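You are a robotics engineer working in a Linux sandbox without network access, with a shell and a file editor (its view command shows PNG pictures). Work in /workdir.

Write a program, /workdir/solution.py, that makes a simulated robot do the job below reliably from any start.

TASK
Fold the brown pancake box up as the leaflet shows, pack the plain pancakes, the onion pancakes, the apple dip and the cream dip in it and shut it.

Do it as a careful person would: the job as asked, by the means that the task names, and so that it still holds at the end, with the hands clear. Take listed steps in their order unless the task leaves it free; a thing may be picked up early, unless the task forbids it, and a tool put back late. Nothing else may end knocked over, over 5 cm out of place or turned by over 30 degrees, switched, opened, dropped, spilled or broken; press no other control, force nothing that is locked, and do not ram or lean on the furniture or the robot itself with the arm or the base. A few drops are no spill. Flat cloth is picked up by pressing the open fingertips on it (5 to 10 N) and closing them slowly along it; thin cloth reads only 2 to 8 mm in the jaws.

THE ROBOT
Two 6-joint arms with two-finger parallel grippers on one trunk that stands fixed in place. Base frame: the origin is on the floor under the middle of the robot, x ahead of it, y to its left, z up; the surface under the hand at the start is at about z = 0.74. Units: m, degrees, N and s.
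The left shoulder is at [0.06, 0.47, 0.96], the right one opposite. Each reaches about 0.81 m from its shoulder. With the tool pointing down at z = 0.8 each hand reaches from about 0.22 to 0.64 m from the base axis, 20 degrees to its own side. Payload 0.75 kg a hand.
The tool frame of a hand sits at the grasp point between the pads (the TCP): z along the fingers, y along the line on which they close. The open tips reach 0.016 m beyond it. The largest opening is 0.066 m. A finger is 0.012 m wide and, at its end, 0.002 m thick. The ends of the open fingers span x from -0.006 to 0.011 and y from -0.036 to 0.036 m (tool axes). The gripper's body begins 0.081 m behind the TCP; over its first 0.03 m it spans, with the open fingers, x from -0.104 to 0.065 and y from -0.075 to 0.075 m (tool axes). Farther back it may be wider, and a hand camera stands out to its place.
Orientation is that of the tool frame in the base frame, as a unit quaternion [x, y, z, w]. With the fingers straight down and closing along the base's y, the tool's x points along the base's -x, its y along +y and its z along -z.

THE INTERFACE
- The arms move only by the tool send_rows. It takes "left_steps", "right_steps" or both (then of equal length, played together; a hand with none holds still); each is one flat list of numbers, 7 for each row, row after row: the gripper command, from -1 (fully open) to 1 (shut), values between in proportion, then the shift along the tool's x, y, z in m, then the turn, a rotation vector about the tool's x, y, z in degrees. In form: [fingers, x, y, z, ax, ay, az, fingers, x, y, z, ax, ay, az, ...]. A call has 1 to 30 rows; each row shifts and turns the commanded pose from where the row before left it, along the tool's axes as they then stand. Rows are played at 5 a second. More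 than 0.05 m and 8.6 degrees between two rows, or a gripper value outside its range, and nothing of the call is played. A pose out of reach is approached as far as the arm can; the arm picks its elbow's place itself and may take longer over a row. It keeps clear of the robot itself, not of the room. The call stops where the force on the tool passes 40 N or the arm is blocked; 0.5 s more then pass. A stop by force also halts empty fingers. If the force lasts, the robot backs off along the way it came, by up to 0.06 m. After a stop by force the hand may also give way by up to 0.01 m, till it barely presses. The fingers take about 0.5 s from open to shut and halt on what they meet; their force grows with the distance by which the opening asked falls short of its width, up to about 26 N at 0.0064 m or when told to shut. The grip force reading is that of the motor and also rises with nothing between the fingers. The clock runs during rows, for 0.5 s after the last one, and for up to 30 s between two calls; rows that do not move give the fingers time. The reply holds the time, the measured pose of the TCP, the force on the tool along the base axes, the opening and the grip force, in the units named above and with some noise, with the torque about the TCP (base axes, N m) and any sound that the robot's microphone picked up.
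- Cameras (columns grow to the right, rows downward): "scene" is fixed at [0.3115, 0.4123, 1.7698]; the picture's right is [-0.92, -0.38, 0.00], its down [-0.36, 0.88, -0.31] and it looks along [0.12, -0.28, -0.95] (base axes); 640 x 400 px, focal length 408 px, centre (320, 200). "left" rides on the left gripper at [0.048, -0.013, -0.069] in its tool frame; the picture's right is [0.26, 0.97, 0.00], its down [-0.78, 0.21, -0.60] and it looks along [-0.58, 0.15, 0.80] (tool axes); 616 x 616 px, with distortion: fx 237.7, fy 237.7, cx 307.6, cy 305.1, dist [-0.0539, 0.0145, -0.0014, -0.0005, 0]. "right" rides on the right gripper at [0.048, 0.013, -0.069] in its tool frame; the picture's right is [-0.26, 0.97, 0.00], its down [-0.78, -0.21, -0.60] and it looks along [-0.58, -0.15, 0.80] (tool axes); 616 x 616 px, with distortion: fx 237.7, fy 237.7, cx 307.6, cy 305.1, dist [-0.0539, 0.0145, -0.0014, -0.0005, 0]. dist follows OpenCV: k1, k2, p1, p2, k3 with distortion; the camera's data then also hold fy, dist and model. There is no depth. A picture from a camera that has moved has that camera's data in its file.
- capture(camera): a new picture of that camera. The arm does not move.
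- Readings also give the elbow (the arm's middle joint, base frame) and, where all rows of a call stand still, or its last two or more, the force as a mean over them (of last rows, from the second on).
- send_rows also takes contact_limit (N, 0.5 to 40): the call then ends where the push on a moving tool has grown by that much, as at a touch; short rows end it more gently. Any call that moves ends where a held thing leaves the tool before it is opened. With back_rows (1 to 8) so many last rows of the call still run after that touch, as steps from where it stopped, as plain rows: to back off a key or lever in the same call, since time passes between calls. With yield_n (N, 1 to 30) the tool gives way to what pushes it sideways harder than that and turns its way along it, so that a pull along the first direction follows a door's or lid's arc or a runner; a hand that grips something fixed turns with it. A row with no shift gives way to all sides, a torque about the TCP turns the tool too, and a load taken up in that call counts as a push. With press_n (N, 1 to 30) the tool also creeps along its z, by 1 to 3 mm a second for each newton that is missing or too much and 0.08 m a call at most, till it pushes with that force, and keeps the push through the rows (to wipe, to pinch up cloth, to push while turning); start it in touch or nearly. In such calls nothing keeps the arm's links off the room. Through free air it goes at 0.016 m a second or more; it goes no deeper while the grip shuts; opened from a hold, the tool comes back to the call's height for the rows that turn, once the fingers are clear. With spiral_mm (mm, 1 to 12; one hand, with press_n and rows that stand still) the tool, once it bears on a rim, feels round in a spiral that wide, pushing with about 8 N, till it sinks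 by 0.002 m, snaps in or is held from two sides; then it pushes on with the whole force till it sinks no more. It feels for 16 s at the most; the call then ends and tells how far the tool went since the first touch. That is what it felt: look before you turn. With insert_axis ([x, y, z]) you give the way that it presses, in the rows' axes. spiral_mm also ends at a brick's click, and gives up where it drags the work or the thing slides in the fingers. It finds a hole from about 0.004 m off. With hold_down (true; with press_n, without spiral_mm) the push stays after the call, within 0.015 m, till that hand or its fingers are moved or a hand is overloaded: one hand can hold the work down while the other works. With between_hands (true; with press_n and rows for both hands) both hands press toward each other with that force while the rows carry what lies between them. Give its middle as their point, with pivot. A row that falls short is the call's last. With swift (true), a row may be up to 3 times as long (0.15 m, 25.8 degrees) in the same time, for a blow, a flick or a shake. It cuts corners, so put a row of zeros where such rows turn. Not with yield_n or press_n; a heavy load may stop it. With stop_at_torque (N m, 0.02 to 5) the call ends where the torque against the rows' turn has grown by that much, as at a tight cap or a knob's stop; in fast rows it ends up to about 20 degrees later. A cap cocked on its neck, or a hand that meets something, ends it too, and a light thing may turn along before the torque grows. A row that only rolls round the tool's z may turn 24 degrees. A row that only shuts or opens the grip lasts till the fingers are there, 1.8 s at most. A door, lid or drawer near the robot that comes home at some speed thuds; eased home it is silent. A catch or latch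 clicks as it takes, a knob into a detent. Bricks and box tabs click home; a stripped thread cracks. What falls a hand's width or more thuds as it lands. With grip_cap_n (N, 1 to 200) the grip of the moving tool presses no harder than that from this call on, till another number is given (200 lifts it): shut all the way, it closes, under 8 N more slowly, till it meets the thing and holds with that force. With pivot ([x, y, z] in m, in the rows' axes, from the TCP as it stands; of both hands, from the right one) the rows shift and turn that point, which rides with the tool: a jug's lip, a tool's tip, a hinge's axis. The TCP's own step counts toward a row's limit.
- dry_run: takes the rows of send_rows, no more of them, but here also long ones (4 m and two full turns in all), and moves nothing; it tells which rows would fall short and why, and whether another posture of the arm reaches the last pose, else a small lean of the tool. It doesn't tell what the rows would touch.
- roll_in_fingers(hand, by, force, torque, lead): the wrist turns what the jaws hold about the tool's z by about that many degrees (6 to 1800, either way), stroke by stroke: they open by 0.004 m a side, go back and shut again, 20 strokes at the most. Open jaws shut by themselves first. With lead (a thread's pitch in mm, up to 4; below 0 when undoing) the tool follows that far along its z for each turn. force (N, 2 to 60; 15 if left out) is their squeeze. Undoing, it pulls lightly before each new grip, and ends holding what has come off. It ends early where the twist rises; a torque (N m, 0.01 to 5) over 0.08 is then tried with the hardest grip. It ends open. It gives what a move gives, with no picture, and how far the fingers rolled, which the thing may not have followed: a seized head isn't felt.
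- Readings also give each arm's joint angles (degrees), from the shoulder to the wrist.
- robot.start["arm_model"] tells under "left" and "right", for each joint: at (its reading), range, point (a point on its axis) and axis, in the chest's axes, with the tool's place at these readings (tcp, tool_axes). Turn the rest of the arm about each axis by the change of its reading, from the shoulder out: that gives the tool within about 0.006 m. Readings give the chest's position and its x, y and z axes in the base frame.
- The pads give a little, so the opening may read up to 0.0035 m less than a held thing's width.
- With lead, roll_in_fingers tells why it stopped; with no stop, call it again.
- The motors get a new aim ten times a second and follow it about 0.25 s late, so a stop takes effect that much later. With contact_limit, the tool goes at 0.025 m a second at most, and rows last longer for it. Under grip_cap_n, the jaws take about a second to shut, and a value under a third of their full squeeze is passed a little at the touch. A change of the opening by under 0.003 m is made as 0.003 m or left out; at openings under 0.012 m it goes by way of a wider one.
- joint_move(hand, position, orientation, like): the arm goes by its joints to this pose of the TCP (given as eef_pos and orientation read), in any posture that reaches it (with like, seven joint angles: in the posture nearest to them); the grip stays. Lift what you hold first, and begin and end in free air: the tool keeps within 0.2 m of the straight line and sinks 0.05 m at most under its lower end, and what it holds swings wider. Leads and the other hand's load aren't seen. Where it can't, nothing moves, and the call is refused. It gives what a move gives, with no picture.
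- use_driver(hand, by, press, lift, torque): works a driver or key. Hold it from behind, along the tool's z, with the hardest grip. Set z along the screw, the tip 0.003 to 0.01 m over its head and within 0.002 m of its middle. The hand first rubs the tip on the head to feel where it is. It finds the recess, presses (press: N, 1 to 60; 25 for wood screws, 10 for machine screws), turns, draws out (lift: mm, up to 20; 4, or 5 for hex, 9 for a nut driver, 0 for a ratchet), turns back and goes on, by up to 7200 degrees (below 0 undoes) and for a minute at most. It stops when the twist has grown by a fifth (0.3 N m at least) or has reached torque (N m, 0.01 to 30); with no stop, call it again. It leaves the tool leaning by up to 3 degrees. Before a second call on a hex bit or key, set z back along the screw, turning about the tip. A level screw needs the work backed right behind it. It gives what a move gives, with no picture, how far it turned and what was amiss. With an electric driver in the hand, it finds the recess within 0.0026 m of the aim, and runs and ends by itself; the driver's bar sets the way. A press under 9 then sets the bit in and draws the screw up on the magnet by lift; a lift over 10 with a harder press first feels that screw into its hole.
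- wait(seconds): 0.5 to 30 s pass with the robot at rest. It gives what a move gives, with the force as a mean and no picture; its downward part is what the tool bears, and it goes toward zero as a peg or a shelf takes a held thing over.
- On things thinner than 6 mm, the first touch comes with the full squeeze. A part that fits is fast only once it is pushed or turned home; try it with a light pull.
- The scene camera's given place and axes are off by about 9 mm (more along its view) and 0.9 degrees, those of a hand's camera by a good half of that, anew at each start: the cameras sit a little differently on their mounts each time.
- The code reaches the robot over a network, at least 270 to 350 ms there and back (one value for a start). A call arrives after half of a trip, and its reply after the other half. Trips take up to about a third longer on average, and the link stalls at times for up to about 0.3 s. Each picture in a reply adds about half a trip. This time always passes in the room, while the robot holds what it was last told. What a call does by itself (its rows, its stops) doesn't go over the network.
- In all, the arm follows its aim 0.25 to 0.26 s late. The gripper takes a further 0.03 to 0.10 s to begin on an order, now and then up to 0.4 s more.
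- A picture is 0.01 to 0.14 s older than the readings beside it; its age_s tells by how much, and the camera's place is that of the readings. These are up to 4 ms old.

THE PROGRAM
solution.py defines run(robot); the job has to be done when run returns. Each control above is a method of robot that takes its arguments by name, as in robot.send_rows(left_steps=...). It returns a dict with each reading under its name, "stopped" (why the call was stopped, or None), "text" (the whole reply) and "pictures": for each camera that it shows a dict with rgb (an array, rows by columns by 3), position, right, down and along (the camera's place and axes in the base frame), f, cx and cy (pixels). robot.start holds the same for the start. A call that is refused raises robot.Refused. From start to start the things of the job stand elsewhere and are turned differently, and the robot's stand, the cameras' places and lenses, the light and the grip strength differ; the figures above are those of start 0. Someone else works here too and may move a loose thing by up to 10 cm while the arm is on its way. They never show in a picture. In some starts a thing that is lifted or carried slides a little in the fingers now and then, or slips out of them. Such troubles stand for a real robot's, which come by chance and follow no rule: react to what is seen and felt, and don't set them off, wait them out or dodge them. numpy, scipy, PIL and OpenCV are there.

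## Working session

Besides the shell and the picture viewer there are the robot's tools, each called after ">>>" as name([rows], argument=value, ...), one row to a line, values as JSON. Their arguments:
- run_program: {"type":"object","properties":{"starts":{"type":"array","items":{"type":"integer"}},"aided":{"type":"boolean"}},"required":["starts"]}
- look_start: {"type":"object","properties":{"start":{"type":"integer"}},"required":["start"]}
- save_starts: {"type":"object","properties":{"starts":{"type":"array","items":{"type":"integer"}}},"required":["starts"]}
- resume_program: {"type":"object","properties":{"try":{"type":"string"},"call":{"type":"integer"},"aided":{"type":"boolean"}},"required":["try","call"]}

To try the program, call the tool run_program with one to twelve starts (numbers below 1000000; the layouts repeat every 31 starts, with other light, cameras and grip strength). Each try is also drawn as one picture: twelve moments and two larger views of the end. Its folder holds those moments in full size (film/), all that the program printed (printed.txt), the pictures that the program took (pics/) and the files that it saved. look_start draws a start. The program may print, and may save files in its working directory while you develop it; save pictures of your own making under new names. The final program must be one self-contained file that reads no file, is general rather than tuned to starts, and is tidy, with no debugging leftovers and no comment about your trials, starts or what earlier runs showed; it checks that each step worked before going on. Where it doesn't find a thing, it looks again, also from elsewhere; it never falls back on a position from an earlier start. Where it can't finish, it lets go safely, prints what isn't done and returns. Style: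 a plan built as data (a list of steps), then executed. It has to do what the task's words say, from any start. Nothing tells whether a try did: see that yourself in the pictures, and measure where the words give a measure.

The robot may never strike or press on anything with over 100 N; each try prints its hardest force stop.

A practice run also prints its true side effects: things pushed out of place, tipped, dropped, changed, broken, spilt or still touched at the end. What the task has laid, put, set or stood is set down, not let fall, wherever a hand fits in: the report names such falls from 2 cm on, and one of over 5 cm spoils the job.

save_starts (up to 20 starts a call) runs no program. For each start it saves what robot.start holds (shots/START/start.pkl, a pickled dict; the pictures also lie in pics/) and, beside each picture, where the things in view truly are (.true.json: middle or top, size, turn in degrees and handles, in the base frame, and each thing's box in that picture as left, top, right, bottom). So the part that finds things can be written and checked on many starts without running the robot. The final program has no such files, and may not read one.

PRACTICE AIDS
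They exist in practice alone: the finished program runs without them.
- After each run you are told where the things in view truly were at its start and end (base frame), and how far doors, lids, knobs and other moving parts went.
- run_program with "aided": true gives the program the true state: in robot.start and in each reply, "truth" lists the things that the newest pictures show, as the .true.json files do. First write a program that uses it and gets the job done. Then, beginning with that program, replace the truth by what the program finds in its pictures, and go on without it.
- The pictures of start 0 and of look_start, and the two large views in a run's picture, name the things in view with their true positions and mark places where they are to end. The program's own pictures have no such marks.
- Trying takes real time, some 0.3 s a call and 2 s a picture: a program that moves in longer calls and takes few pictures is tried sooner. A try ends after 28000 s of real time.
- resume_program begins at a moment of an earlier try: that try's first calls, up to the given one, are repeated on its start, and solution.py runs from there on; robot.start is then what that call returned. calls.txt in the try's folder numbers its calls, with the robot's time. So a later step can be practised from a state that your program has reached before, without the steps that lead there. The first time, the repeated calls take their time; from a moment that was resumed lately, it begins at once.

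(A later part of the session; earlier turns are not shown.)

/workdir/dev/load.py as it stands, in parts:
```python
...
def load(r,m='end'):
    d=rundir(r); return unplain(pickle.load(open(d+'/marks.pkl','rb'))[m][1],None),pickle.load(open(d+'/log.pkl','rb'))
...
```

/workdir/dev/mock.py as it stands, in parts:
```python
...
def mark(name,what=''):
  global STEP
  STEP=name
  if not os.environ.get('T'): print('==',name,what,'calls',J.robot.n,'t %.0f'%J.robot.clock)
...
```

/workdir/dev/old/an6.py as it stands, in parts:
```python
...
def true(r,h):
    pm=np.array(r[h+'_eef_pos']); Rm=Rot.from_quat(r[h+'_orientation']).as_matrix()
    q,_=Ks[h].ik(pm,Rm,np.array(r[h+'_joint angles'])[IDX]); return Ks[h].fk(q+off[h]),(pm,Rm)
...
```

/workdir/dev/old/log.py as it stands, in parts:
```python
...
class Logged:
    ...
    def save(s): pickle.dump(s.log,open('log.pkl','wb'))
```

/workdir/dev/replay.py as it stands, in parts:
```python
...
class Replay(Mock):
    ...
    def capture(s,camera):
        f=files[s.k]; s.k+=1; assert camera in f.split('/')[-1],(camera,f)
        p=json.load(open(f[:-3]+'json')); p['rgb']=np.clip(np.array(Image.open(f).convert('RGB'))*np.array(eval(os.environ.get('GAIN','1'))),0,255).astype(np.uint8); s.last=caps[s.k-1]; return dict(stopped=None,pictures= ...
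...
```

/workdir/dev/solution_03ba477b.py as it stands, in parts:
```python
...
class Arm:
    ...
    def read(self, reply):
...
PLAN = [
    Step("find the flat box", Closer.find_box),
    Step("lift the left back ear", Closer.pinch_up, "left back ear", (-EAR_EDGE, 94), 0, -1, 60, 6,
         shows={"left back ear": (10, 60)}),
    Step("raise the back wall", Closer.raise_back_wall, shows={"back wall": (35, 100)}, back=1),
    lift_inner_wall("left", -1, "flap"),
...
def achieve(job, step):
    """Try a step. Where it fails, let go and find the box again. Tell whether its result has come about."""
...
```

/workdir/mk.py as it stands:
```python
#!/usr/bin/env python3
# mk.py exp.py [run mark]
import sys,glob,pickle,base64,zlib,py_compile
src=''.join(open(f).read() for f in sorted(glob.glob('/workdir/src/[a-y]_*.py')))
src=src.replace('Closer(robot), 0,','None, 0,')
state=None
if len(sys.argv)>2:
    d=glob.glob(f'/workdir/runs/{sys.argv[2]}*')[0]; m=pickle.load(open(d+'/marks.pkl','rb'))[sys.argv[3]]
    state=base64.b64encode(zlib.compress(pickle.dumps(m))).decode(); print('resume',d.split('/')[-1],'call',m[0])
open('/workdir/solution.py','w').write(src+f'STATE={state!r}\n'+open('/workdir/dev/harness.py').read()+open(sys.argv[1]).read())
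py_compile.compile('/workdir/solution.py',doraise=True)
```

```bash
cd /workdir && cat > ex/h1.py <<'E'
HIDE+=['rim','outer','wall top']
def main(j):
    global say
    for a in (j.left,j.right): a.read(j.robot.start); say('now',a)
    j.left.unsure=j.right.unsure=True
    old=say
    def say(label,arm=None):
        if label in ('hold','eased','bent','behind'): j.robot.capture(camera='scene')
        if label=='hold': j.robot.capture(camera='right')
        old(label,arm)
        if j.held and arm is None: old('   holder',j.right)
    for i in STEPS: mark(str(i),PLAN[i].what); achieve(j,PLAN[i])
STEPS=[2]
E
./mk.py ex/h1.py 106_start224 2; cat ex/t_hold.py
```

```text
resume 106_start224 call 49
def main(j):
    j.unhold(); a=j.right; home=j.box; c0=np.array(j.robot.T['box']['centre'][:2])
    V=[((102,-15,66),(178,18,0),0,(0,2),12),((102,-15,66),(178,18,0),0,(0,2),17),
       ((101,-15,66),(178,10,-90),60,(-5,0),24),((103,-15,66),(178,10,-90),60,(-5,0),24),
       ((101,-15,66),(178,80,90),50,(0,0),24),((103,-15,66),(178,80,90),50,(0,0),24),
       ((101,-15,66),(178,45,90),60,(5,0),24),((101,-15,66),(178,12,0),0,(0,2),24),((103,-15,66),(178,12,0),0,(0,2),24)]
    for v in V:
        HOLDS['rim']=v; print(v)
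        b=j.robot.T['box']; d=np.array(b['centre'][:2])-c0; j.box=home.but(x=home.x+d[0],y=home.y+d[1],yaw=home.yaw+b['yaw']-96)
        try:
            j.hold('rim'); j.robot.wait(seconds=2); p=a.goal.but(push=(0,0,0))
            a.move(p,p.but(shift=UP*0.015),step=7,rest=1); b=j.robot.T['box']; print('   ->',b['centre'],b['tilt'],b['foot_top_z'])
            j.holder=j.held=None
            if b['tilt']: break
            a.move(p.backed(50).but(shift=UP*0.03))
        except Trouble as e: print(e)
```

>>> resume_program(try="106_start224", call=50, aided=true)

```text
start 224: the program ran to its end; ended at 175 s after 25 calls; force stops 0; side effects: cake box right inner is still touched; picture: runs/108_start224/film.png
truly, at the start (base frame, m): brown pancake box middle [0.345, 0.211, 0.741], turned -85.0 degrees; plain pancakes middle [0.447, -0.105, 0.757], turned -23.0 degrees; brown pancake box inside top [0.349, 0.211, 0.743], turned -85.0 degrees; onion pancakes middle [0.485, -0.225, 0.757], turned -23.0 degrees; apple dip middle [0.522, -0.137, 0.757], turned -23.0 degrees; cream dip middle [0.41, -0.194, 0.757], turned -23.0 degrees; small red tray middle [0.466, -0.165, 0.746], turned -23.0 degrees; brown pancake box right inner wall middle [0.363, 0.007, 0.741], turned to 0.0 degrees (shut 90.0, open 0.0); brown pancake box right outer wall middle [0.357, 0.076, 0.741], turned to 0.0 degrees (shut 90.0, open 0.0); brown pancake box front wall middle [0.245, 0.202, 0.741], turned to 0.0 degrees (shut 90.0, open 0.0); brown pancake box right front ear middle [0.258, 0.071, 0.741], turned to -0.0 degrees (shut 90.0, open 0.0); brown pancake box right wall top middle [0.36, 0.041, 0.741], turned to 0.0 degrees (shut 90.0, open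 0.0); brown pancake box back wall middle [0.446, 0.22, 0.741], turned to -0.0 degrees (shut 90.0, open 0.0); brown pancake box right back ear middle [0.456, 0.089, 0.741], turned to 0.0 degrees (shut 90.0, open 0.0); brown pancake box left outer wall middle [0.333, 0.345, 0.741], turned to 0.0 degrees (shut 90.0, open 0.0); brown pancake box left front ear middle [0.235, 0.332, 0.741], turned to -0.0 degrees (shut 90.0, open 0.0)
truly, at the end (base frame, m): brown pancake box middle [0.402, 0.306, 0.742], turned -96.0 degrees; plain pancakes middle [0.447, -0.105, 0.757], turned -23.0 degrees; brown pancake box inside top [0.406, 0.306, 0.743], turned -96.0 degrees; onion pancakes middle [0.485, -0.225, 0.757], turned -23.0 degrees; apple dip middle [0.522, -0.137, 0.757], turned -23.0 degrees; cream dip middle [0.41, -0.194, 0.757], turned -23.0 degrees; brown pancake box right inner wall middle [0.381, 0.103, 0.741], turned to 0.1 degrees (shut 90.0, open 0.0); brown pancake box right wall top middle [0.384, 0.138, 0.741], turned to 0.1 degrees (shut 90.0, open 0.0); brown pancake box right back ear middle [0.475, 0.167, 0.766], turned to -1.3 degrees (shut 90.0, open 0.0); brown pancake box right outer wall middle [0.388, 0.172, 0.742], turned to -0.2 degrees (shut 90.0, open 0.0); brown pancake box left inner wall middle [0.423, 0.51, 0.744], turned to 1.3 degrees (shut 90.0, open 0.0); brown pancake box left wall top middle [0.419, 0.475, 0.742], turned to 1.3 degrees (shut 90.0, open 0.0); brown pancake box left outer wall middle [0.416, 0.441, 0.742], turned to 0.8 degrees (shut 90.0, open 0.0); brown pancake box left front ear middle [0.317, 0.447, 0.743], turned to 0.7 degrees (shut 90.0, open 0.0); brown pancake box left back ear middle [0.493, 0.427, 0.772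], turned to 18.3 degrees (shut 90.0, open 0.0); brown pancake box right lid wing middle [0.535, 0.176, 0.849], turned to 0.1 degrees (shut 90.0, open 0.0)
truly, parts that move: brown pancake box right inner wall turns from 90 (shut) to 0 (open) degrees: 0 at the start, 0 to 1.7 on the way, 0.1 at the end; brown pancake box right outer wall turns from 90 (shut) to 0 (open) degrees: 0 at the start, -3.5 to 0.2 on the way, -0.2 at the end; brown pancake box front wall turns from 90 (shut) to 0 (open) degrees: 0 at the start, 0 to 2 on the way, 1.3 at the end; brown pancake box right front ear turns from 90 (shut) to 0 (open) degrees: -0 at the start, -0 to -0 on the way, -0 at the end; brown pancake box right wall top turns from 90 (shut) to 0 (open) degrees: 0 at the start, 0 to 1 on the way, 0.1 at the end; brown pancake box back wall turns from 90 (shut) to 0 (open) degrees: -0 at the start, -0.2 to 86.4 on the way, 54.3 at the end; brown pancake box right back ear turns from 90 (shut) to 0 (open) degrees: 0 at the start, -1.3 to 0.9 on the way, -1.3 at the end; brown pancake box left outer wall turns from 90 (shut) to 0 (open) degrees: 0 at the start, -0.6 to 0.9 on the way, 0.8 at the end
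#49 now l(-351,-8,222) e(-0.0,0.5,2.5) F(-0,0,3) op66.0 | d(4,5,-0) bw~0 fw~180 lbe=22
#49 now r(467,-49,268) e(2.4,-0.1,1.6) F(-2,2,-0) op66.0 | d(4,5,-0) bw~0 fw~180 lbe=22
== 2 raise the back wall #49 t=120 d(4,5,-0) bw~0 fw~180 lbe=22
#52 around l(-128,107,25) e(-1.6,1.0,-0.1) F(1,14,-8) op43.9 | d(4,5,-0) lbe=22
#53 gripped l(-125,106,27) e(1.7,0.4,1.6) F(1,12,0) op1.9 | d(9,4,-0) lbe=41
#54 turned l(-127,105,27) e(0.1,-0.5,-0.1) F(0,10,-2) op1.9 | d(7,4,0) lbe=42
#55 10 40 l(-128,101,34) e(0.1,-0.8,-0.9) F(-2,11,-7) op1.9 | d(7,5,0) tilt1 bw=8 lbe=40
#56 25 27 l(-132,95,36) e(0.4,-1.0,0.0) F(-3,11,-6) op2.2 | d(-2,-9,-5) tilt2 bw=16 fw=2 lbe=29
#57 45 7 l(-134,91,35) e(1.6,-1.1,0.6) F(2,-6,6) op2.2 | d(-6,-14,-9) tilt2 bw=37 fw=2 lbe=13
#58 62 0 l(-135,87,38) e(0.7,0.4,-0.1) F(-1,9,-7) op2.2 | d(-13,-18,-13) tilt1 bw=56 lbe=12
#65 hold r(211,-25,1) e(0.9,-1.0,-1.9) F(3,-2,20) op60.0 | d(-14,-22,-14) bw=59 lbe=12
#68 eased l(-135,78,39) e(1.1,-1.7,-0.5) F(2,-8,4) op1.9 | d(-14,-19,-15) tilt1 bw=70 lbe=18 riw=2
#68    holder r(211,-25,1) e(1.1,-0.8,-2.1) F(1,0,20) op60.0 | d(-14,-19,-15) tilt1 bw=70 lbe=18 riw=2
#70 released l(-182,-10,114) e(-0.3,0.1,-1.1) F(-3,8,-6) op30.0 | d(-14,-19,-15) bw~54 fw~1 lbe=18
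#70    holder r(211,-25,1) e(1.1,-0.8,-2.1) F(1,-1,21) op60.0 | d(-14,-19,-15) bw~54 fw~1 lbe=18
  fit [-28.8  15.9 -14.3] 103 agree 0.89 back wall 56
scan back wall 105
  fit [-0.3 -0.5 -0.5] 203 agree 0.81 back wall 104
#74 looked l(-175,-39,119) e(0.4,-0.6,-0.8) F(0,0,4) op66.0 | d(6,7,-1) bw~54 fw~1 lbe=18
#74    holder r(224,58,1) e(1.2,-0.5,-2.1) F(2,0,20) op60.0 | d(6,7,-1) bw~54 fw~1 lbe=18
== end  #74 t=174 d(6,7,-1) bw~54 fw~1 lbe=18
```

```bash
cd /workdir && ls runs/108_start224/film runs/108_start224/pics | tr '\n' ' '; python3 - <<'E'
import json
for t in json.load(open('/workdir/shots/224/pics/000_scene.true.json')): 
    if 'leaflet' in t['name'] or 'tuck' in t['name'] or 'stand' in t['name']: print(t)
E
cat ex/slide.py
```

```text
runs/108_start224/film: 00_0s.png 01_16s.png 02_34s.png 03_57s.png 04_75s.png 05_91s.png 06_106s.png 07_120s.png 08_136s.png 09_155s.png 10_165s.png 11_175s.png  runs/108_start224/pics: 085_scene.json 085_scene.png 086_right.json 086_right.png 090_scene.json 090_scene.png 094_left.json 094_left.png 097_left.json 097_left.png def drag(j,x,y,az,N,dx,dy,dyaw,gap=62):
    a=j.left; b=j.box; ax=b.pointing(az,90); p=Pose(b.at(x,y,CARD),ax,gap)
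    a.travel(p.backed(60)); a.move(p.backed(4),step=10); a.move(p,step=2); say('touch'); a.move(p.but(push=-UP*N),rest=2); say('pressed')
    q=p.swung(p.place,turn(UP,dyaw)).but(shift=np.array([dx,dy,0]),push=-UP*N)
    c=p.place+turn(UP,dyaw)@(b.at(0,0)-p.place)+[dx,dy,0]
    a.move(q,step=8,rest=1); j.box=b.but(x=c[0],y=c[1],yaw=b.yaw+dyaw); say('dragged')
    a.move(q.backed(50)); v=a.look(); refit(j,[v]); say('refit')
def refit(j,V):
    b=j.box; m=lambda x:b.but(x=b.x+x[0]*MM,y=b.y+x[1]*MM,yaw=b.yaw+x[2])
    b=true_box().but(folds=dict.fromkeys(PANELS,0.0))
    x,d,g=fit_outline(V,m,[20,20,10],(40,25,12,5,3)); j.box=m(x); print('fit',x,d,len(g))
def main(j):
    drag(j,0,0,0,8,0,0.06,15)
    drag(j,-132,100,40,8,0,0.04,15)
    drag(j,-132,100,40,5,0,0,-30)
    drag(j,-85,50,135,8,0,0,20)Traceback (most recent call last):
  File "<stdin>", line 3, in <module>
TypeError: string indices must be integers, not 'str'
```

View /workdir/runs/108_start224/film.png

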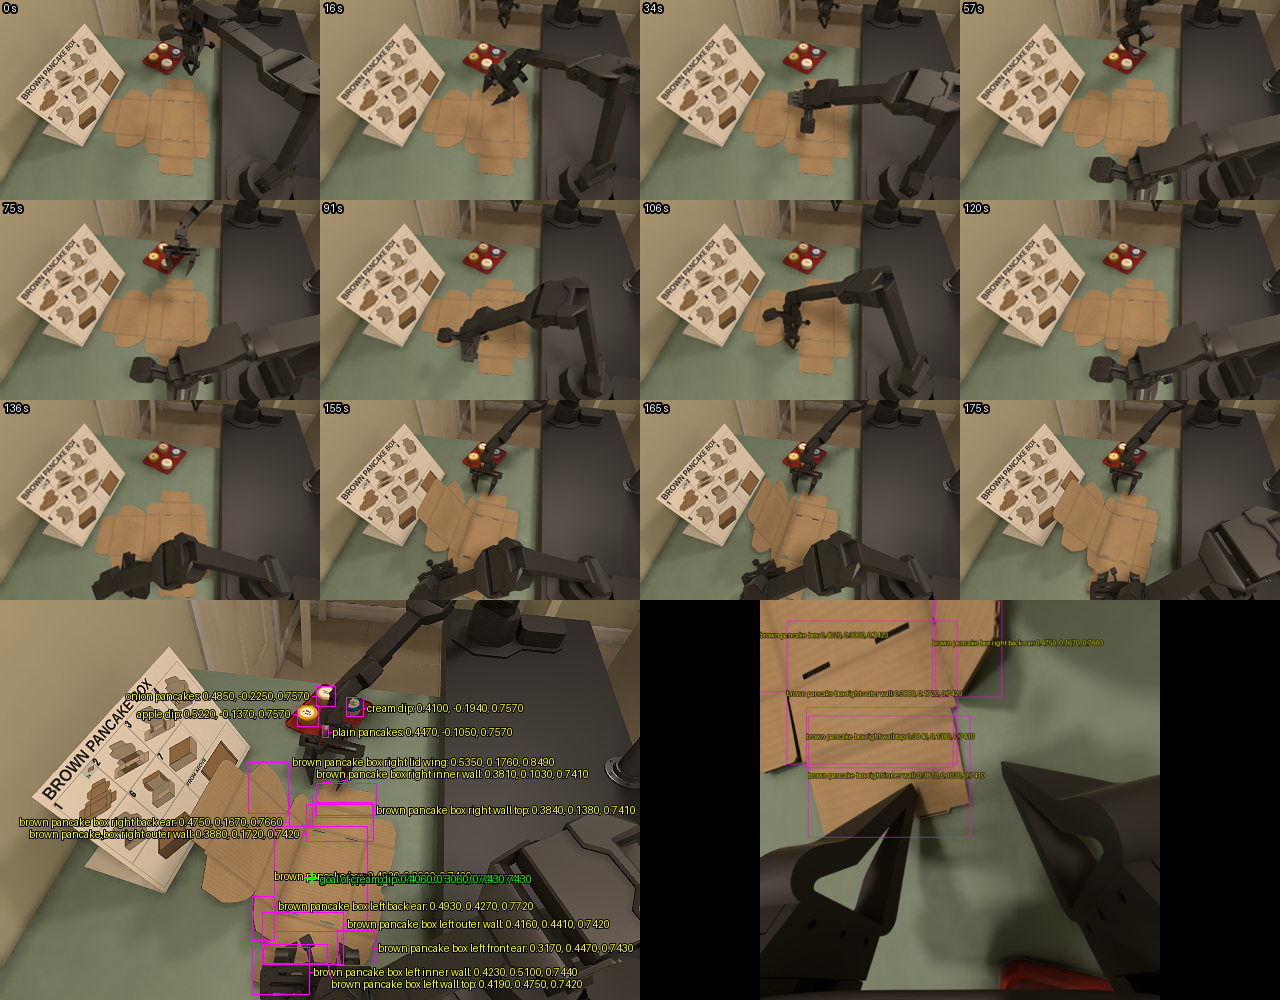

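```bash
cd /workdir && python3 - <<'E'
from PIL import Image
import json
d='runs/108_start224/film/'
W=Image.new('RGB',(1600,1200))
for i,n in enumerate(['07_120s','08_136s','09_155s']):
    im=Image.open(d+n+'.png'); print(im.size)
    s=im.size[0]/640
    W.paste(im.crop((int(120*s),int(130*s),int(400*s),int(340*s))).resize((800,600),Image.LANCZOS),(800*(i%2),600*(i//2)))
im=Image.open('runs/106_start224/pics/061_left.png'); W.paste(im.crop((150,150,430,360)).resize((800,600),Image.LANCZOS),(800,600))
W.save('pics/c224b.png')
j=json.load(open('/workdir/shots/224/pics/000_scene.true.json')); print(type(j), list(j)[:5])
for t in j[list(j)[0]] if isinstance(j,dict) else j: print(str(t)[:200])
E
```

```text
(640, 400)
(640, 400)
(640, 400)
<class 'dict'> ['time_s', 'things']Traceback (most recent call last):
  File "<stdin>", line 12, in <module>
TypeError: 'float' object is not iterable
```

View /workdir/pics/c224b.png

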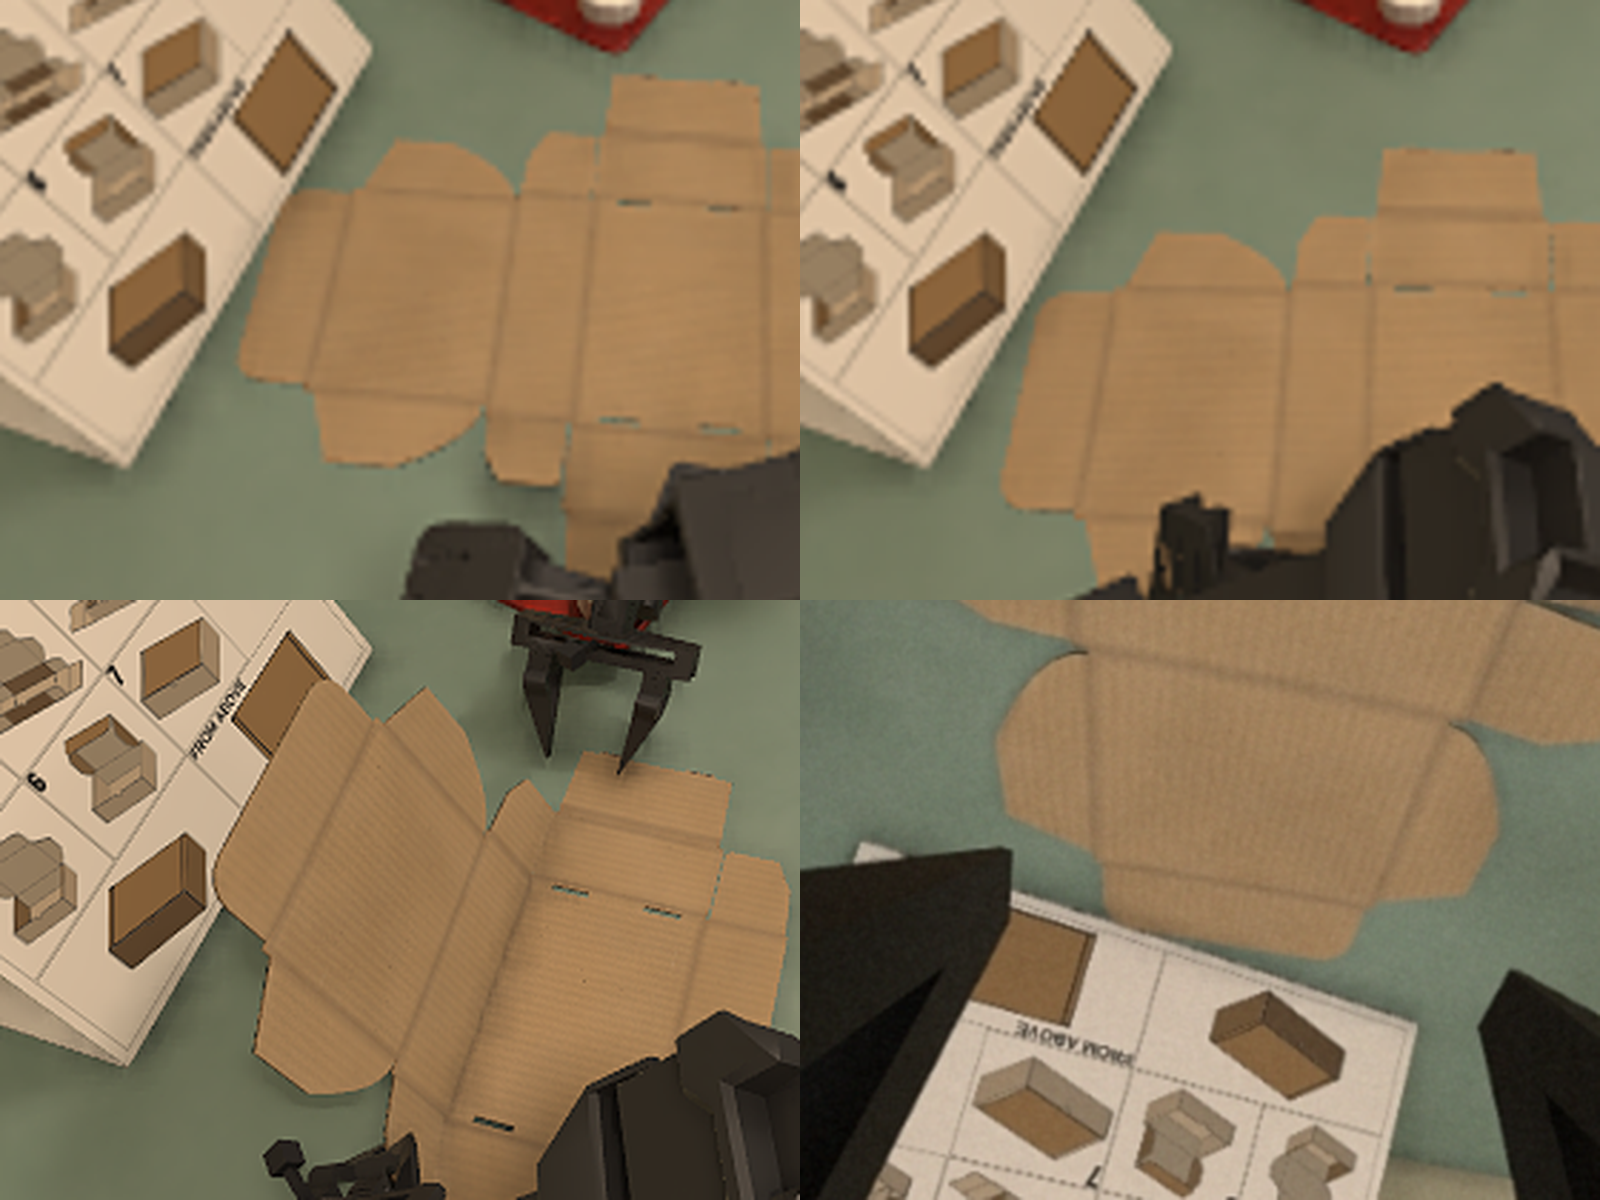

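```bash
cd /workdir && cat src/c_box.py src/d_see.py
```

```text
# ---------------------------------------------------------------- the box

# Box axes: x along the long side, y toward the lid, z up; mm, from the middle of the floor, on the table.
CARD = 3.0
WALL_CREASE, EAR_CREASE, SIDE_CREASE, RIM_CREASE, INNER_CREASE = 69.0, 100.0, 103.3, 166.3, 173.2
LID_CREASE, WING_CREASE, TUCK_CREASE = 131.7, 92.5, 266.3
WALL_EDGE, EAR_EDGE, TUCK_EDGE = 131.0, 165.2, 324.0
SIDES = {"left": -1, "right": 1}


def both_sides(half):
    return half + [(-x, y) for x, y in reversed(half)]


def blank_panels():
    """Each panel's parent, the way from its crease to its far edge, its crease's distance and its flat outline."""
    panels = {
        "floor": (None, None, 0, both_sides([(SIDE_CREASE, -69), (SIDE_CREASE, 69)])),
        "front wall": ("floor", (0, -1), WALL_CREASE,
                       both_sides([(2, -121), (8, -124.5), (11, -131), (100, -131), (100, -69)])),
        "back wall": ("floor", (0, 1), WALL_CREASE, both_sides([(100, 69), (100, LID_CREASE)])),
        "lid": ("back wall", (0, 1), LID_CREASE, both_sides([(92.5, LID_CREASE), (92.5, TUCK_CREASE)])),
        "tuck": ("lid", (0, 1), TUCK_CREASE,
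                 both_sides([(88.3, TUCK_CREASE), (88.3, 304), (83.5, 315.5), (75, 322), (65, TUCK_EDGE)])),
    }
    ear = [(100, 71), (162, 71), (165.2, 75), (165.2, 114), (140.5, 126.6), (100, 129.7)]
    inner = [(173.2, 66), (235, 63), (235, 50), (237.7, 47), (237.7, 25), (235, 22)]
    wing = [(92.5, 133), (99, 134.8), (111, 141), (122, 150.5), (134, 167), (146.8, 190), (146.8, 241.3), (92.5, 260.5)]
    for side, s in SIDES.items():
        for name, parent, crease, outline in [
            ("front ear", "front wall", EAR_CREASE, [(x, -y) for x, y in ear]),
            ("back ear", "back wall", EAR_CREASE, ear),
            ("outer", "floor", SIDE_CREASE, [(103.3, -69), (166.3, -69), (166.3, 69), (103.3, 69)]),
            ("rim", side + " outer", RIM_CREASE, [(166.3, -66), (173.2, -66), (173.2, 66), (166.3, 66)]),
            ("inner", side + " rim", INNER_CREASE, inner + [(x, -y) for x, y in reversed(inner)]),
            ("wing", "lid", WING_CREASE, wing),
        ]:
            panels[f"{side} {name}"] = (parent, (s, 0), crease, [(s * x, y) for x, y in outline])
    return panels


PANELS = blank_panels()


class Box:
    """Where the box stands and how far each panel is folded. With mirror -1 its right end is called the left one."""

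    def __init__(self, x, y, yaw, folds=None, mirror=1):
        self.x, self.y, self.yaw, self.mirror = x, y, yaw, mirror
        self.folds = dict(folds or dict.fromkeys(PANELS, 0.0))

    def but(self, folds=(), **changes):
        return Box(**{**vars(self), **changes, "folds": {**self.folds, **dict(folds)}})

    def mirrored(self):
        other = {"left": "right", "right": "left"}
        folds = {" ".join(other.get(word, word) for word in name.split()): fold for name, fold in self.folds.items()}
        return self.but(folds, mirror=-self.mirror)

    @property
    def loose_walls(self):
        """The long walls that have been raised, so long as no end wall holds them."""
        held = any(self.folds[side + " outer"] > 80 for side in SIDES)
        return [wall for wall in ("front wall", "back wall") if self.folds[wall] > 10 and not held]

    @property
    def axes(self):
        return turn(UP, self.yaw) * [self.mirror, 1, 1]

    def at(self, x, y, z=0.0):
        return np.array([self.x, self.y, TABLE]) + self.axes @ [x, y, z] * MM

    def shifted(self, x, y):
        return self.but(x=self.at(x, y)[0], y=self.at(x, y)[1])

    def local(self, point):
        return (np.asarray(point) - self.at(0, 0)) @ self.axes / MM

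    def pointing(self, *angles, **more):
        return self.axes @ pointing(*angles, **more)

    def placing(self, name):
        """The turn and shift that take a panel's flat coordinates, in m, to the base frame."""
        parent, outward, crease, _ = PANELS[name]
        if parent is None:
            return self.axes, self.at(0, 0)
        R, t = self.placing(parent)
        hinge = np.array([*np.multiply(outward, crease), CARD / 2]) * MM
        fold = turn(np.cross([*outward, 0], UP), self.folds[name])
        return R @ fold, t + R @ (hinge - fold @ hinge)

    def on(self, name, x, y, z=CARD / 2):
        R, t = self.placing(name)
        return R @ [x, y, z] * MM + t

    def carry(self, name, pose):
        """A pose given in a panel's flat coordinates, as it lies with the panel folded."""
        R, t = self.placing(name)
        return pose.but(place=R @ pose.place + t, axes=R @ pose.axes)

    def toward(self, other, step=8.0, degrees=4.0):
        """States on the way to another, this one left out."""
        angles = [other.yaw - self.yaw] + [other.folds[name] - self.folds[name] for name in PANELS]
        n = max(1, int(np.ceil(max(np.hypot(other.x - self.x, other.y - self.y) / (step * MM),
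                                   np.abs(angles).max() / degrees))))
        return [Box(self.x + (other.x - self.x) * k, self.y + (other.y - self.y) * k, self.yaw + angles[0] * k,
                    {name: self.folds[name] + angle * k for name, angle in zip(PANELS, angles[1:])}, self.mirror)
                for k in np.arange(1, n + 1) / n]

    def outline(self, name, z=CARD / 2):
        R, t = self.placing(name)
        flat = np.array(PANELS[name][3], float)
        return np.c_[flat, np.full(len(flat), z)] * MM @ R.T + t


# ---------------------------------------------------------------- seeing

def camera_pose(picture):
    axes = orthonormal(np.column_stack([picture["right"], picture["down"], picture["along"]]))
    return np.array(picture["position"], float), axes


class View:
    """A picture with its camera; q holds the joint angles of the arm that carries it."""

    def __init__(self, picture, q=None):
        self.q = q
        self.place, self.axes = camera_pose(picture)
        self.focal = np.array([picture["f"], picture.get("fy", picture["f"])])
        self.centre = np.array([picture["cx"], picture["cy"]])
        self.lens = np.array(picture.get("dist", np.zeros(5)), float)
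        self.rgb = cv2.GaussianBlur(picture["rgb"].astype(np.float32), (0, 0), 0.7)
        self.light = self.rgb.mean(2)
        self.redness = (self.rgb[..., 0] - self.rgb[..., 1]) / (3 * self.light + 10)

    def carried(self, chain, mount):
        p, R = chain.pose(self.q)
        self.place, self.axes = p + R @ mount[0], R @ mount[1]
        return self

    @cached_property
    def kinds(self):
        """1 where the picture shows brown card, -1 where it shows the green table or the red tray, else 0."""
        pixels = self.project(np.stack(np.meshgrid(sweep(0.26, 0.6, 0.01), sweep(-0.25, 0.65, 0.01), TABLE), -1))
        red, light = self.sample(self.redness, pixels, 0), self.sample(self.light, pixels, 0)
        dark = 0.4 * np.percentile(light[light > 0], 80)
        red = self.redness - np.percentile(red[light > 1.5 * dark], 10)
        return (self.light > dark) * np.select([red < 0.06, red < 0.23, red > 0.3], [-1.0, 1.0, -1.0])

    def kind_at(self, points):
        return self.sample(self.kinds, self.project(points), 0)

    def afar(self, points):
        """Whether the back of the table, where the leaflet stands, lies behind these points."""
        x, _, z = (points - self.place).T
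        return x * (self.place[2] - TABLE) > z * (self.place[0] - TABLE_BACK)

    def above(self, box):
        """This camera, turned to a box and with a lens wide enough to show all of it."""
        other = copy.copy(self)
        other.axes, other.focal = frame(box.at(0, 60) - self.place, self.axes[:, 1]), self.focal / 2.5
        return other

    def project(self, points):
        local = (np.asarray(points) - self.place) @ self.axes
        x, y = np.moveaxis(local[..., :2] / np.maximum(local[..., 2:], 1e-3), -1, 0)
        k1, k2, p1, p2, k3 = self.lens
        r2 = np.minimum(x * x + y * y, 4.0)
        radial = 1 + r2 * (k1 + r2 * (k2 + r2 * k3))
        u, v = x * radial + 2 * p1 * x * y + p2 * (r2 + 2 * x * x), y * radial + p1 * (r2 + 2 * y * y) + 2 * p2 * x * y
        return np.clip(np.stack([u, v], -1) * self.focal + self.centre, -1e5, 1e5)

    def sample(self, image, pixels, outside=np.nan):
        return map_coordinates(image, [pixels[..., 1], pixels[..., 0]], order=1, cval=outside)


def edge_samples(name, spacing=5.0):
    """Points along a panel's outline, with the outward normal at each (flat coordinates, mm)."""
    corners = np.array(PANELS[name][3], float)
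    following = np.roll(corners, -1, 0)
    sense = np.sign((corners[:, 0] * following[:, 1] - corners[:, 1] * following[:, 0]).sum())
    points, normals = [], []
    for a, b in zip(corners, following):
        n = int(np.linalg.norm(b - a) / spacing)
        for k in range(n):
            points.append([*(a + (b - a) * (k + 0.5) / n), CARD / 2])
            normals.append([*(sense * unit(b - a)[::-1] * [1, -1]), 0])
    return np.array(points), np.array(normals)


SAMPLES = {name: edge_samples(name) for name in PANELS}


def silhouette(view, box):
    """The box's outline as it should show: panel names, flat points (m), pixels and outward directions."""
    covered = np.zeros(view.light.shape, np.uint8)
    found = []
    for name, (points, normals) in SAMPLES.items():
        R, t = box.placing(name)
        world = points * MM @ R.T + t
        ahead = (world - view.place) @ view.axes[:, 2] > 0.02
        if not ahead.any():
            continue
        points, normals, world = points[ahead], normals[ahead], world[ahead]
        pixels = view.project(world)
        cv2.fillPoly(covered, [np.round(pixels).astype(np.int32)], 1)
        along = view.project(world + np.cross(UP, normals) * MM @ R.T) - pixels
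        out = along[:, ::-1] * [1, -1] / (np.linalg.norm(along, axis=1, keepdims=True) + 1e-9)
        out *= np.sign(((view.project(world + normals * MM @ R.T) - pixels) * out).sum(1))[:, None]
        face = np.sign(((view.project(world + R[:, 2] * MM) - pixels) * out).sum(1))
        flat = (points + np.outer(face, UP) * CARD / 2) * MM
        found.append((np.full(len(flat), name), flat, view.project(flat @ R.T + t), out))
    names, flat, pixels, out = (np.concatenate(part) for part in zip(*found))
    free = np.all([view.sample(covered, pixels + out * d, 1) == 0 for d in (2.5, 6)], 0)
    return names[free], flat[free], pixels[free], out[free]


class Edges:
    """Where brown card gives way to the green table, near the outline that a box should have."""

    def __init__(self, view, box, reach):
        names, flat, pixels, out = silhouette(view, box)
        offsets = np.arange(-reach - 4, reach + 4.1, 0.5)
        lines = pixels[:, None] + out[:, None] * offsets[:, None]
        red, light = view.sample(view.redness, lines), view.sample(view.light, lines, 0)
        inner, outer = (red[:, :-16] + red[:, 3:-13]) / 2, (red[:, 13:-3] + red[:, 16:]) / 2
        before, after, middle = red[:, 8:-8], red[:, 9:-7], (inner + outer) / 2
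        lit = np.minimum(light[:, :-16], light[:, 16:]) > 45
        step = lit & (inner - outer > 0.06) & (inner - outer < 0.19) & (before > middle) & (after <= middle)
        distance = np.where(step, offsets[8:-8] + 0.5 * (before - middle) / np.where(step, before - after, 1), np.inf)
        nearest = distance[np.arange(len(distance)), np.abs(distance).argmin(1)] if len(distance) else np.zeros(0)
        hit = np.isfinite(nearest)
        self.view = view
        self.names, self.flat, self.out = names[hit], flat[hit], out[hit]
        self.pixels = pixels[hit] + self.out * nearest[hit, None]
        self.groups = {name: self.names == name for name in set(self.names)}

    def misfit(self, box):
        world = np.zeros_like(self.flat)
        for name, group in self.groups.items():
            R, t = box.placing(name)
            world[group] = self.flat[group] @ R.T + t
        return ((self.view.project(world) - self.pixels) * self.out).sum(1)


def fit_outline(views, model, spread, reaches):
    """Fit values, each about as large as its spread, for which model(values) gives the box that the views show."""
    spread = np.array(spread, float)
    x = np.zeros(len(spread))
    for reach in reaches:
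        box = model(x * spread)
        edges = [Edges(view, box, reach) for view in views]
        width = max(reach / 6, 0.7)

        def residuals(x):
            box = model(x * spread)
            r = np.concatenate([e.misfit(box) for e in edges]) / width
            return np.r_[0.5 * np.sign(r) * np.sqrt(np.log1p(r * r)), x]

        x = least_squares(residuals, x, method="lm", max_nfev=12 * (len(x) + 1), xtol=1e-3, ftol=1e-4).x
    box = model(x * spread)
    good = np.concatenate([e.names[np.abs(e.misfit(box)) < 1.5] for e in edges])
    return x * spread, good


def border(view, box, width):
    """Places that lie so many mm inside and outside of the box's outline, as a camera sees it."""
    names, flat, _, out = silhouette(view, box)
    for name in set(names):
        R, t = box.placing(name)
        flat[names == name] = flat[names == name] @ R.T + t
    across = out @ view.axes[:, :2].T * width * MM
    return flat - across, flat + across


def agreement(views, box):
    """The share of the box's visible outline that has card inside of it and none outside.
    The leaflet may look like card, so that nothing counts against a box where it may show."""
    agreeing = telling = 0
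    for view in views:
        within, without = border(view, box, 4)
        inside, outside = view.kind_at(within), view.kind_at(without)
        outside[view.afar(without) & (outside > 0)] = 0
        agreeing += ((inside > 0.5) & (outside < -0.5)).sum()
        telling += (np.abs(inside * outside) > 0.5).sum()
    return agreeing / max(telling, 30)


def likeliest_fold(views, box, panel):
    """The fold of a panel that suits the pictures best; where they tell little, the one that it is taken to have."""
    def score(fold):
        total = -0.1 * abs(fold - box.folds[panel])
        for view in views:
            inside, outside = map(view.kind_at, border(view, box.but({panel: fold}), 4))
            total += ((inside > 0.5) & (outside < -0.5)).sum() - (inside < -0.5).sum()
        return total

    return max([box.folds[panel], *range(0, 106, 3)], key=score)


def search(view, box, reach, swing):
    """The place, within reach mm and swing degrees of a box's, at which its outline suits a picture best."""
    for step, degrees in [(16, 6), (5, 2)]:
        inside, outside = (points[::3] - box.at(0, 0) for points in border(view.above(box), box, step * 0.6))
        offsets = sweep(-reach, reach, step) * MM
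        places = box.at(0, 0) + np.stack(np.meshgrid(offsets, offsets, 0), -1).reshape(-1, 1, 3)
        best = (-np.inf, box)
        for angle in sweep(-swing, swing, degrees):
            within, without = (view.kind_at(places + points @ turn(UP, angle).T) for points in (inside, outside))
            score = (within - without).mean(1)
            if score.max() > best[0]:
                x, y, _ = places[score.argmax(), 0]
                best = (score.max(), box.but(x=x, y=y, yaw=box.yaw + angle))
        box, reach, swing = best[1], 20, 8
    return box, best[0] / 2


def fit_box(views, box, panels):
    """The box, moved and with these panels turned to suit the pictures, and at how many points it does."""
    def model(x):
        return box.but({panel: box.folds[panel] + angle for panel, angle in zip(panels, x[3:])},
                       x=box.x + x[0] * MM, y=box.y + x[1] * MM, yaw=box.yaw + x[2])

    x, good = fit_outline(views, model, [8, 8, 4] + [8] * len(panels), (30, 20, 12, 6, 3))
    print("  fit", x[:3].round(1), len(good), "agree %.2f" % agreement(views, model(x)), *[f"{p} {model(x).folds[p]:.0f}" for p in panels])  # dev
    return model(x), len(good)


def calibrate(arm, views, box):
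    """Fit the arm's joint offsets, its height and its camera's mount, and the flat blank's place, to pictures."""
    def model(x):
        arm.chain = arm.told.corrected(x[:6], UP * x[6] * MM)
        arm.mount = (arm.told_mount[0] + x[7:10] * MM, from_rotvec(x[10:13]) @ arm.told_mount[1])
        for view in views:
            view.carried(arm.chain, arm.mount)
        return box.but(x=box.x + x[13] * MM, y=box.y + x[14] * MM, yaw=box.yaw + x[15])

    spread = [0.7, 0.7, 0.7, 3, 3, 3, 4, 4, 4, 4, 0.5, 0.5, 0.5, 20, 20, 4]
    x, good = fit_outline(views, model, spread, (40, 30, 20, 12, 6, 3, 3))
    print('calib', x, len(good))  # dev
    return model(x), len(good)
```

```bash
cd /workdir && for d in runs/0[5-9]* runs/10*; do if grep -q "25 27" $d/printed.txt 2>/dev/null; then echo $d; grep -E " (around|gripped|turned|10 40|25 27|45 7|62 0) l" $d/printed.txt | head -7 | cut -c1-150; fi; done | head -120
```

```text
runs/054_start2
#46 around l(-127,106,26) e(0.2,0.1,0.1) F(-1,14,-9) op44.1 | d(-0,-9,-0) lbe=22
#52 turned l(-121,97,24) e(1.4,-0.4,3.0) F(0,-5,6) op1.9 | d(6,-15,0) lbe=40
#53 10 40 l(-123,93,29) e(-0.2,-1.0,0.2) F(-1,11,-8) op1.9 | d(5,-13,1) bw=8 lbe=40
#54 25 27 l(-128,88,31) e(-1.9,-1.6,0.9) F(-2,10,-7) op2.1 | d(5,-13,1) bw=22 lbe=27
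#55 45 7 l(-129,85,29) e(0.2,-1.9,0.7) F(2,-10,6) op2.1 | d(6,-14,0) tilt1 bw=40 lbe=7
#56 62 0 l(-129,82,32) e(0.7,-0.3,0.8) F(-1,10,-6) op2.1 | d(6,-14,0) bw=58
runs/055_start2
#46 around l(-126,106,26) e(0.8,0.1,0.6) F(-2,14,-8) op44.1 | d(-1,-8,-0) lbe=22
#47 gripped l(-126,106,26) e(1.2,-0.1,0.6) F(-1,8,-2) op1.7 | d(0,-7,-0) lbe=42
#51 turned l(-126,106,27) e(0.6,-0.3,1.3) F(1,-8,4) op1.7 | d(-1,-7,-1) lbe=42
#52 10 40 l(-128,101,35) e(-0.1,-0.5,0.0) F(-2,11,-8) op1.7 | d(0,-7,0) tilt2 bw=7 fw=2 lbe=40
#53 25 27 l(-134,94,37) e(-1.5,-1.5,1.1) F(-2,10,-6) op1.9 | d(0,-7,1) tilt3 bw=19 fw=3 lbe=27
#54 45 7 l(-135,91,36) e(0.8,-1.1,1.3) F(3,-8,6) op2.1 | d(1,-9,0) tilt3 bw=37 fw=3 lbe=8
#55 62 0 l(-135,87,39) e(0.6,0.5,0.9) F(-3,10,-7) op2.1 | d(-0,-10,-1) tilt3 bw=55 fw=3
runs/060_start9
#53 around l(-131,110,27) e(-4.6,3.7,1.5) F(0,14,-6) op43.6 | d(-7,0,0) lbe=21
#54 gripped l(-126,107,28) e(0.4,0.8,2.4) F(1,8,0) op1.6 | d(-0,3,0) lbe=41
#55 turned l(-126,105,29) e(1.2,-0.6,1.2) F(0,-16,4) op1.6 | d(1,-0,0) lbe=41
#56 10 40 l(-127,101,35) e(0.8,-0.5,-0.0) F(-1,17,-8) op1.6 | d(1,-0,0) tilt1 bw=8 lbe=40
#57 25 27 l(-132,95,36) e(-0.3,-0.5,-0.4) F(-3,15,-7) op2.0 | d(1,1,1) tilt1 bw=21 lbe=27
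#58 45 7 l(-134,94,36) e(1.6,1.5,1.7) F(-0,1,4) op2.0 | d(2,1,0) tilt2 bw=39 fw=2 lbe=8
#59 62 0 l(-134,86,38) e(1.9,-0.2,-0.1) F(-2,13,-7) op2.0 | d(2,-2,0) tilt2 bw=56 fw=2
runs/061_start1
#51 around l(-129,105,25) e(-2.6,-0.9,-0.3) F(-11,14,-8) op44.1 | d(-5,5,-1) lbe=23
#52 gripped l(-126,106,27) e(0.3,-0.0,1.6) F(-6,9,0) op2.0 | d(-2,1,-1) lbe=41
#56 turned l(-126,105,28) e(1.1,-0.9,1.9) F(0,-3,7) op2.0 | d(-0,5,-3) lbe=38
#57 10 40 l(-127,100,34) e(0.3,-1.2,-0.3) F(-1,12,-6) op2.0 | d(0,7,-1) tilt1 bw=7 lbe=40
#58 25 27 l(-133,95,36) e(-0.7,-0.8,0.1) F(-1,10,-6) op2.0 | d(0,7,-1) tilt3 bw=19 fw=3 lbe=28
#59 45 7 l(-136,92,35) e(-0.0,-0.4,0.5) F(1,-2,5) op2.0 | d(1,5,-2) tilt5 bw=37 fw=4 lbe=9
#60 62 0 l(-136,86,39) e(0.2,-0.6,0.5) F(-1,10,-8) op2.0 | d(-2,-1,-4) tilt5 bw=54 fw=4 lbe=4
runs/062_start11
#51 around l(-130,118,27) e(-3.5,12.0,1.6) F(2,7,-5) op43.9 | d(-9,9,1) lbe=21
#52 gripped l(-124,110,28) e(2.8,3.7,2.0) F(1,4,1) op2.0 | d(-2,9,1) lbe=40
#53 turned l(-120,105,28) e(6.7,-1.3,0.8) F(3,-11,9) op2.2 | d(-0,-3,1) lbe=39
#54 10 40 l(-125,100,33) e(2.3,-1.1,-1.4) F(-0,10,-7) op2.2 | d(-2,-0,2) bw=7 lbe=39
#55 25 27 l(-131,95,35) e(0.7,-0.4,-0.6) F(-2,10,-6) op2.6 | d(-3,-0,3) bw=19 lbe=26
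#56 45 7 l(-134,92,35) e(1.8,0.1,-0.0) F(2,-5,6) op3.2 | d(-2,-2,2) tilt1 bw=36 lbe=5
#57 62 0 l(-134,87,38) e(2.2,0.4,-0.3) F(-1,8,-4) op3.2 | d(-4,-4,1) bw=54 lbe=-2
runs/063_start18
#51 around l(-126,105,26) e(0.3,-0.9,0.2) F(-6,14,-8) op44.1 | d(-4,-5,0) lbe=21
#52 gripped l(-125,106,28) e(1.9,-0.3,2.2) F(-0,2,-0) op2.0 | d(0,-7,0) lbe=41
#56 turned l(-125,105,28) e(1.8,-1.1,2.5) F(1,-6,7) op2.0 | d(1,-2,-2) lbe=39
#57 10 40 l(-128,100,35) e(-0.1,-1.6,0.5) F(-1,12,-7) op2.0 | d(0,0,0) tilt1 bw=7 lbe=40
#58 25 27 l(-132,95,36) e(-0.4,-1.0,0.4) F(-2,11,-6) op2.0 | d(0,1,0) tilt3 bw=19 fw=3 lbe=28
#59 45 7 l(-135,91,35) e(0.4,-1.0,0.5) F(2,-7,5) op2.0 | d(0,-4,-1) tilt5 bw=36 fw=4 lbe=9
#60 62 0 l(-135,86,39) e(0.6,0.0,0.6) F(-1,9,-7) op2.0 | d(-1,-7,-2) tilt5 bw=53 fw=4 lbe=3
runs/068_start12
#51 around l(-132,111,27) e(-5.7,4.7,1.8) F(-2,17,-5) op43.6 | d(5,3,-0) lbe=22
#52 gripped l(-126,107,30) e(1.0,1.2,4.2) F(2,8,-3) op2.0 | d(11,2,-0) lbe=40
#53 turned l(-122,105,30) e(4.5,-0.6,2.2) F(2,-15,7) op2.0 | d(13,-2,0) lbe=40
#54 10 40 l(-126,101,35) e(1.2,-0.6,0.0) F(-1,16,-7) op2.0 | d(11,0,0) bw=8 lbe=39
#55 25 27 l(-132,95,36) e(0.3,-0.7,-0.3) F(-2,15,-6) op2.2 | d(11,0,1) bw=21 lbe=27
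#56 45 7 l(-135,93,35) e(0.9,0.7,0.4) F(1,-2,6) op2.4 | d(11,0,0) tilt1 bw=39 lbe=7
#57 62 0 l(-134,87,38) e(1.6,0.5,0.1) F(-2,13,-7) op2.3 | d(11,-1,-1) bw=58
runs/069_start20
#51 around l(-128,104,27) e(-1.2,-1.7,1.0) F(2,7,-8) op43.9 | 
#52 gripped l(-126,105,28) e(0.4,-1.5,2.2) F(2,6,-0) op2.2 | 
#53 turned l(-126,105,29) e(1.2,-0.9,1.1) F(1,-8,4) op2.2 | 
#54 10 40 l(-128,100,35) e(-0.3,-1.2,0.3) F(-2,10,-7) op2.2 | 
#55 25 27 l(-133,94,36) e(-0.6,-1.5,0.5) F(-2,8,-7) op2.4 | 
#56 45 7 l(-135,90,36) e(0.6,-1.7,1.6) F(2,-4,5) op2.9 | 
#57 62 0 l(-135,86,39) e(1.0,-0.7,1.1) F(-3,8,-7) op2.9 | 
runs/071_start52
#51 around l(-128,106,25) e(-1.1,-0.2,-0.8) F(-5,14,-9) op44.1 | 
#52 gripped l(-125,106,28) e(1.6,-0.2,2.0) F(1,-2,-3) op1.7 | 
#56 turned l(-126,105,27) e(0.5,-0.8,1.7) F(1,-11,7) op1.9 | 
#57 10 40 l(-128,100,34) e(-0.4,-1.3,-1.0) F(-1,16,-6) op1.7 | 
#58 25 27 l(-133,95,36) e(-1.1,-1.0,-0.3) F(-2,14,-6) op1.9 | 
#59 45 7 l(-134,92,36) e(1.2,0.4,1.0) F(-0,1,3) op2.1 | 
#60 62 0 l(-136,87,38) e(0.1,0.3,-0.4) F(-1,13,-8) op2.1 | 
runs/072_start22
#51 around l(-127,107,26) e(0.0,0.5,0.2) F(-1,11,-8) op44.0 | 
#52 gripped l(-125,106,27) e(1.8,-0.0,1.3) F(-1,6,0) op2.0 | 
#53 turned l(-125,106,28) e(2.0,0.1,-0.1) F(1,-8,5) op2.0 | 
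#54 10 40 l(-127,100,34) e(0.7,-1.1,-0.8) F(-1,10,-7) op2.0 | 
#55 25 27 l(-132,95,36) e(0.3,-1.1,-0.1) F(-2,10,-6) op2.0 | 
#56 45 7 l(-134,91,36) e(1.7,-0.7,1.5) F(2,-5,5) op2.2 | 
#57 62 0 l(-133,86,39) e(3.0,-0.6,0.4) F(-2,8,-8) op2.2 | 
runs/073_start25
#52 around l(-128,106,26) e(-1.2,0.4,0.2) F(-2,16,-8) op44.0 | 
#53 gripped l(-125,107,28) e(1.6,0.7,2.4) F(-1,12,0) op1.9 | 
#57 turned l(-126,105,28) e(1.1,-0.8,2.2) F(1,-6,7) op2.2 | 
#58 10 40 l(-128,101,35) e(-0.7,0.1,0.3) F(-0,12,-8) op1.9 | 
#59 25 27 l(-133,96,37) e(-1.2,0.3,0.6) F(-2,11,-7) op2.2 | 
#60 45 7 l(-136,92,36) e(-0.6,0.2,1.3) F(1,-4,4) op2.2 | 
#61 62 0 l(-136,87,38) e(-0.5,0.6,-0.1) F(-1,10,-8) op2.2 | 
runs/074_start26
#51 around l(-128,106,27) e(-0.8,0.3,1.4) F(0,12,-8) op43.9 | 
#52 gripped l(-126,106,29) e(1.1,0.2,3.0) F(0,7,-0) op1.8 | 
#56 turned l(-125,106,28) e(1.8,-0.2,2.4) F(0,-3,6) op1.8 | 
#57 10 40 l(-128,101,35) e(0.0,-0.6,0.7) F(-1,15,-7) op1.8 | 
#58 25 27 l(-133,95,37) e(-1.0,-0.7,1.1) F(-2,13,-7) op1.8 | 
#59 45 7 l(-135,92,37) e(0.7,-0.4,1.8) F(2,-6,6) op2.2 | 
#60 62 0 l(-135,86,39) e(1.5,-0.6,1.0) F(-2,10,-7) op2.2 | 
runs/074_start27
#51 around l(-129,106,26) e(-2.0,0.3,0.3) F(-3,14,-8) op44.0 | 
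#52 gripped l(-126,107,29) e(0.8,1.0,2.9) F(-2,14,-6) op2.0 | 
#56 turned l(-125,106,28) e(1.6,0.5,2.8) F(-1,-4,6) op2.0 | 
#57 10 40 l(-126,101,35) e(1.1,-0.2,0.6) F(-1,13,-7) op1.8 | 
#58 25 27 l(-133,96,37) e(-0.5,0.2,1.0) F(-2,13,-7) op2.0 | 
#59 45 7 l(-135,92,37) e(1.1,-0.4,2.0) F(1,-5,5) op2.0 | 
#60 62 0 l(-136,87,40) e(0.1,0.7,1.4) F(-2,11,-7) op2.0 | 
runs/108_start224
#52 around l(-128,107,25) e(-1.6,1.0,-0.1) F(1,14,-8) op43.9 | d(4,5,-0) lbe=22
#53 gripped l(-125,106,27) e(1.7,0.4,1.6) F(1,12,0) op1.9 | d(9,4,-0) lbe=41
#54 turned l(-127,105,27) e(0.1,-0.5,-0.1) F(0,10,-2) op1.9 | d(7,4,0) lbe=42
#55 10 40 l(-128,101,34) e(0.1,-0.8,-0.9) F(-2,11,-7) op1.9 | d(7,5,0) tilt1 bw=8 lbe=40
#56 25 27 l(-132,95,36) e(0.4,-1.0,0.0) F(-3,11,-6) op2.2 | d(-2,-9,-5) tilt2 bw=16 fw=2 lbe=29
#57 45 7 l(-134,91,35) e(1.6,-1.1,0.6) F(2,-6,6) op2.2 | d(-6,-14,-9) tilt2 bw=37 fw=2 lbe=13
#58 62 0 l(-135,87,38) e(0.7,0.4,-0.1) F(-1,9,-7) op2.2 | d(-13,-18,-13) tilt1 bw=56 lbe=12
```

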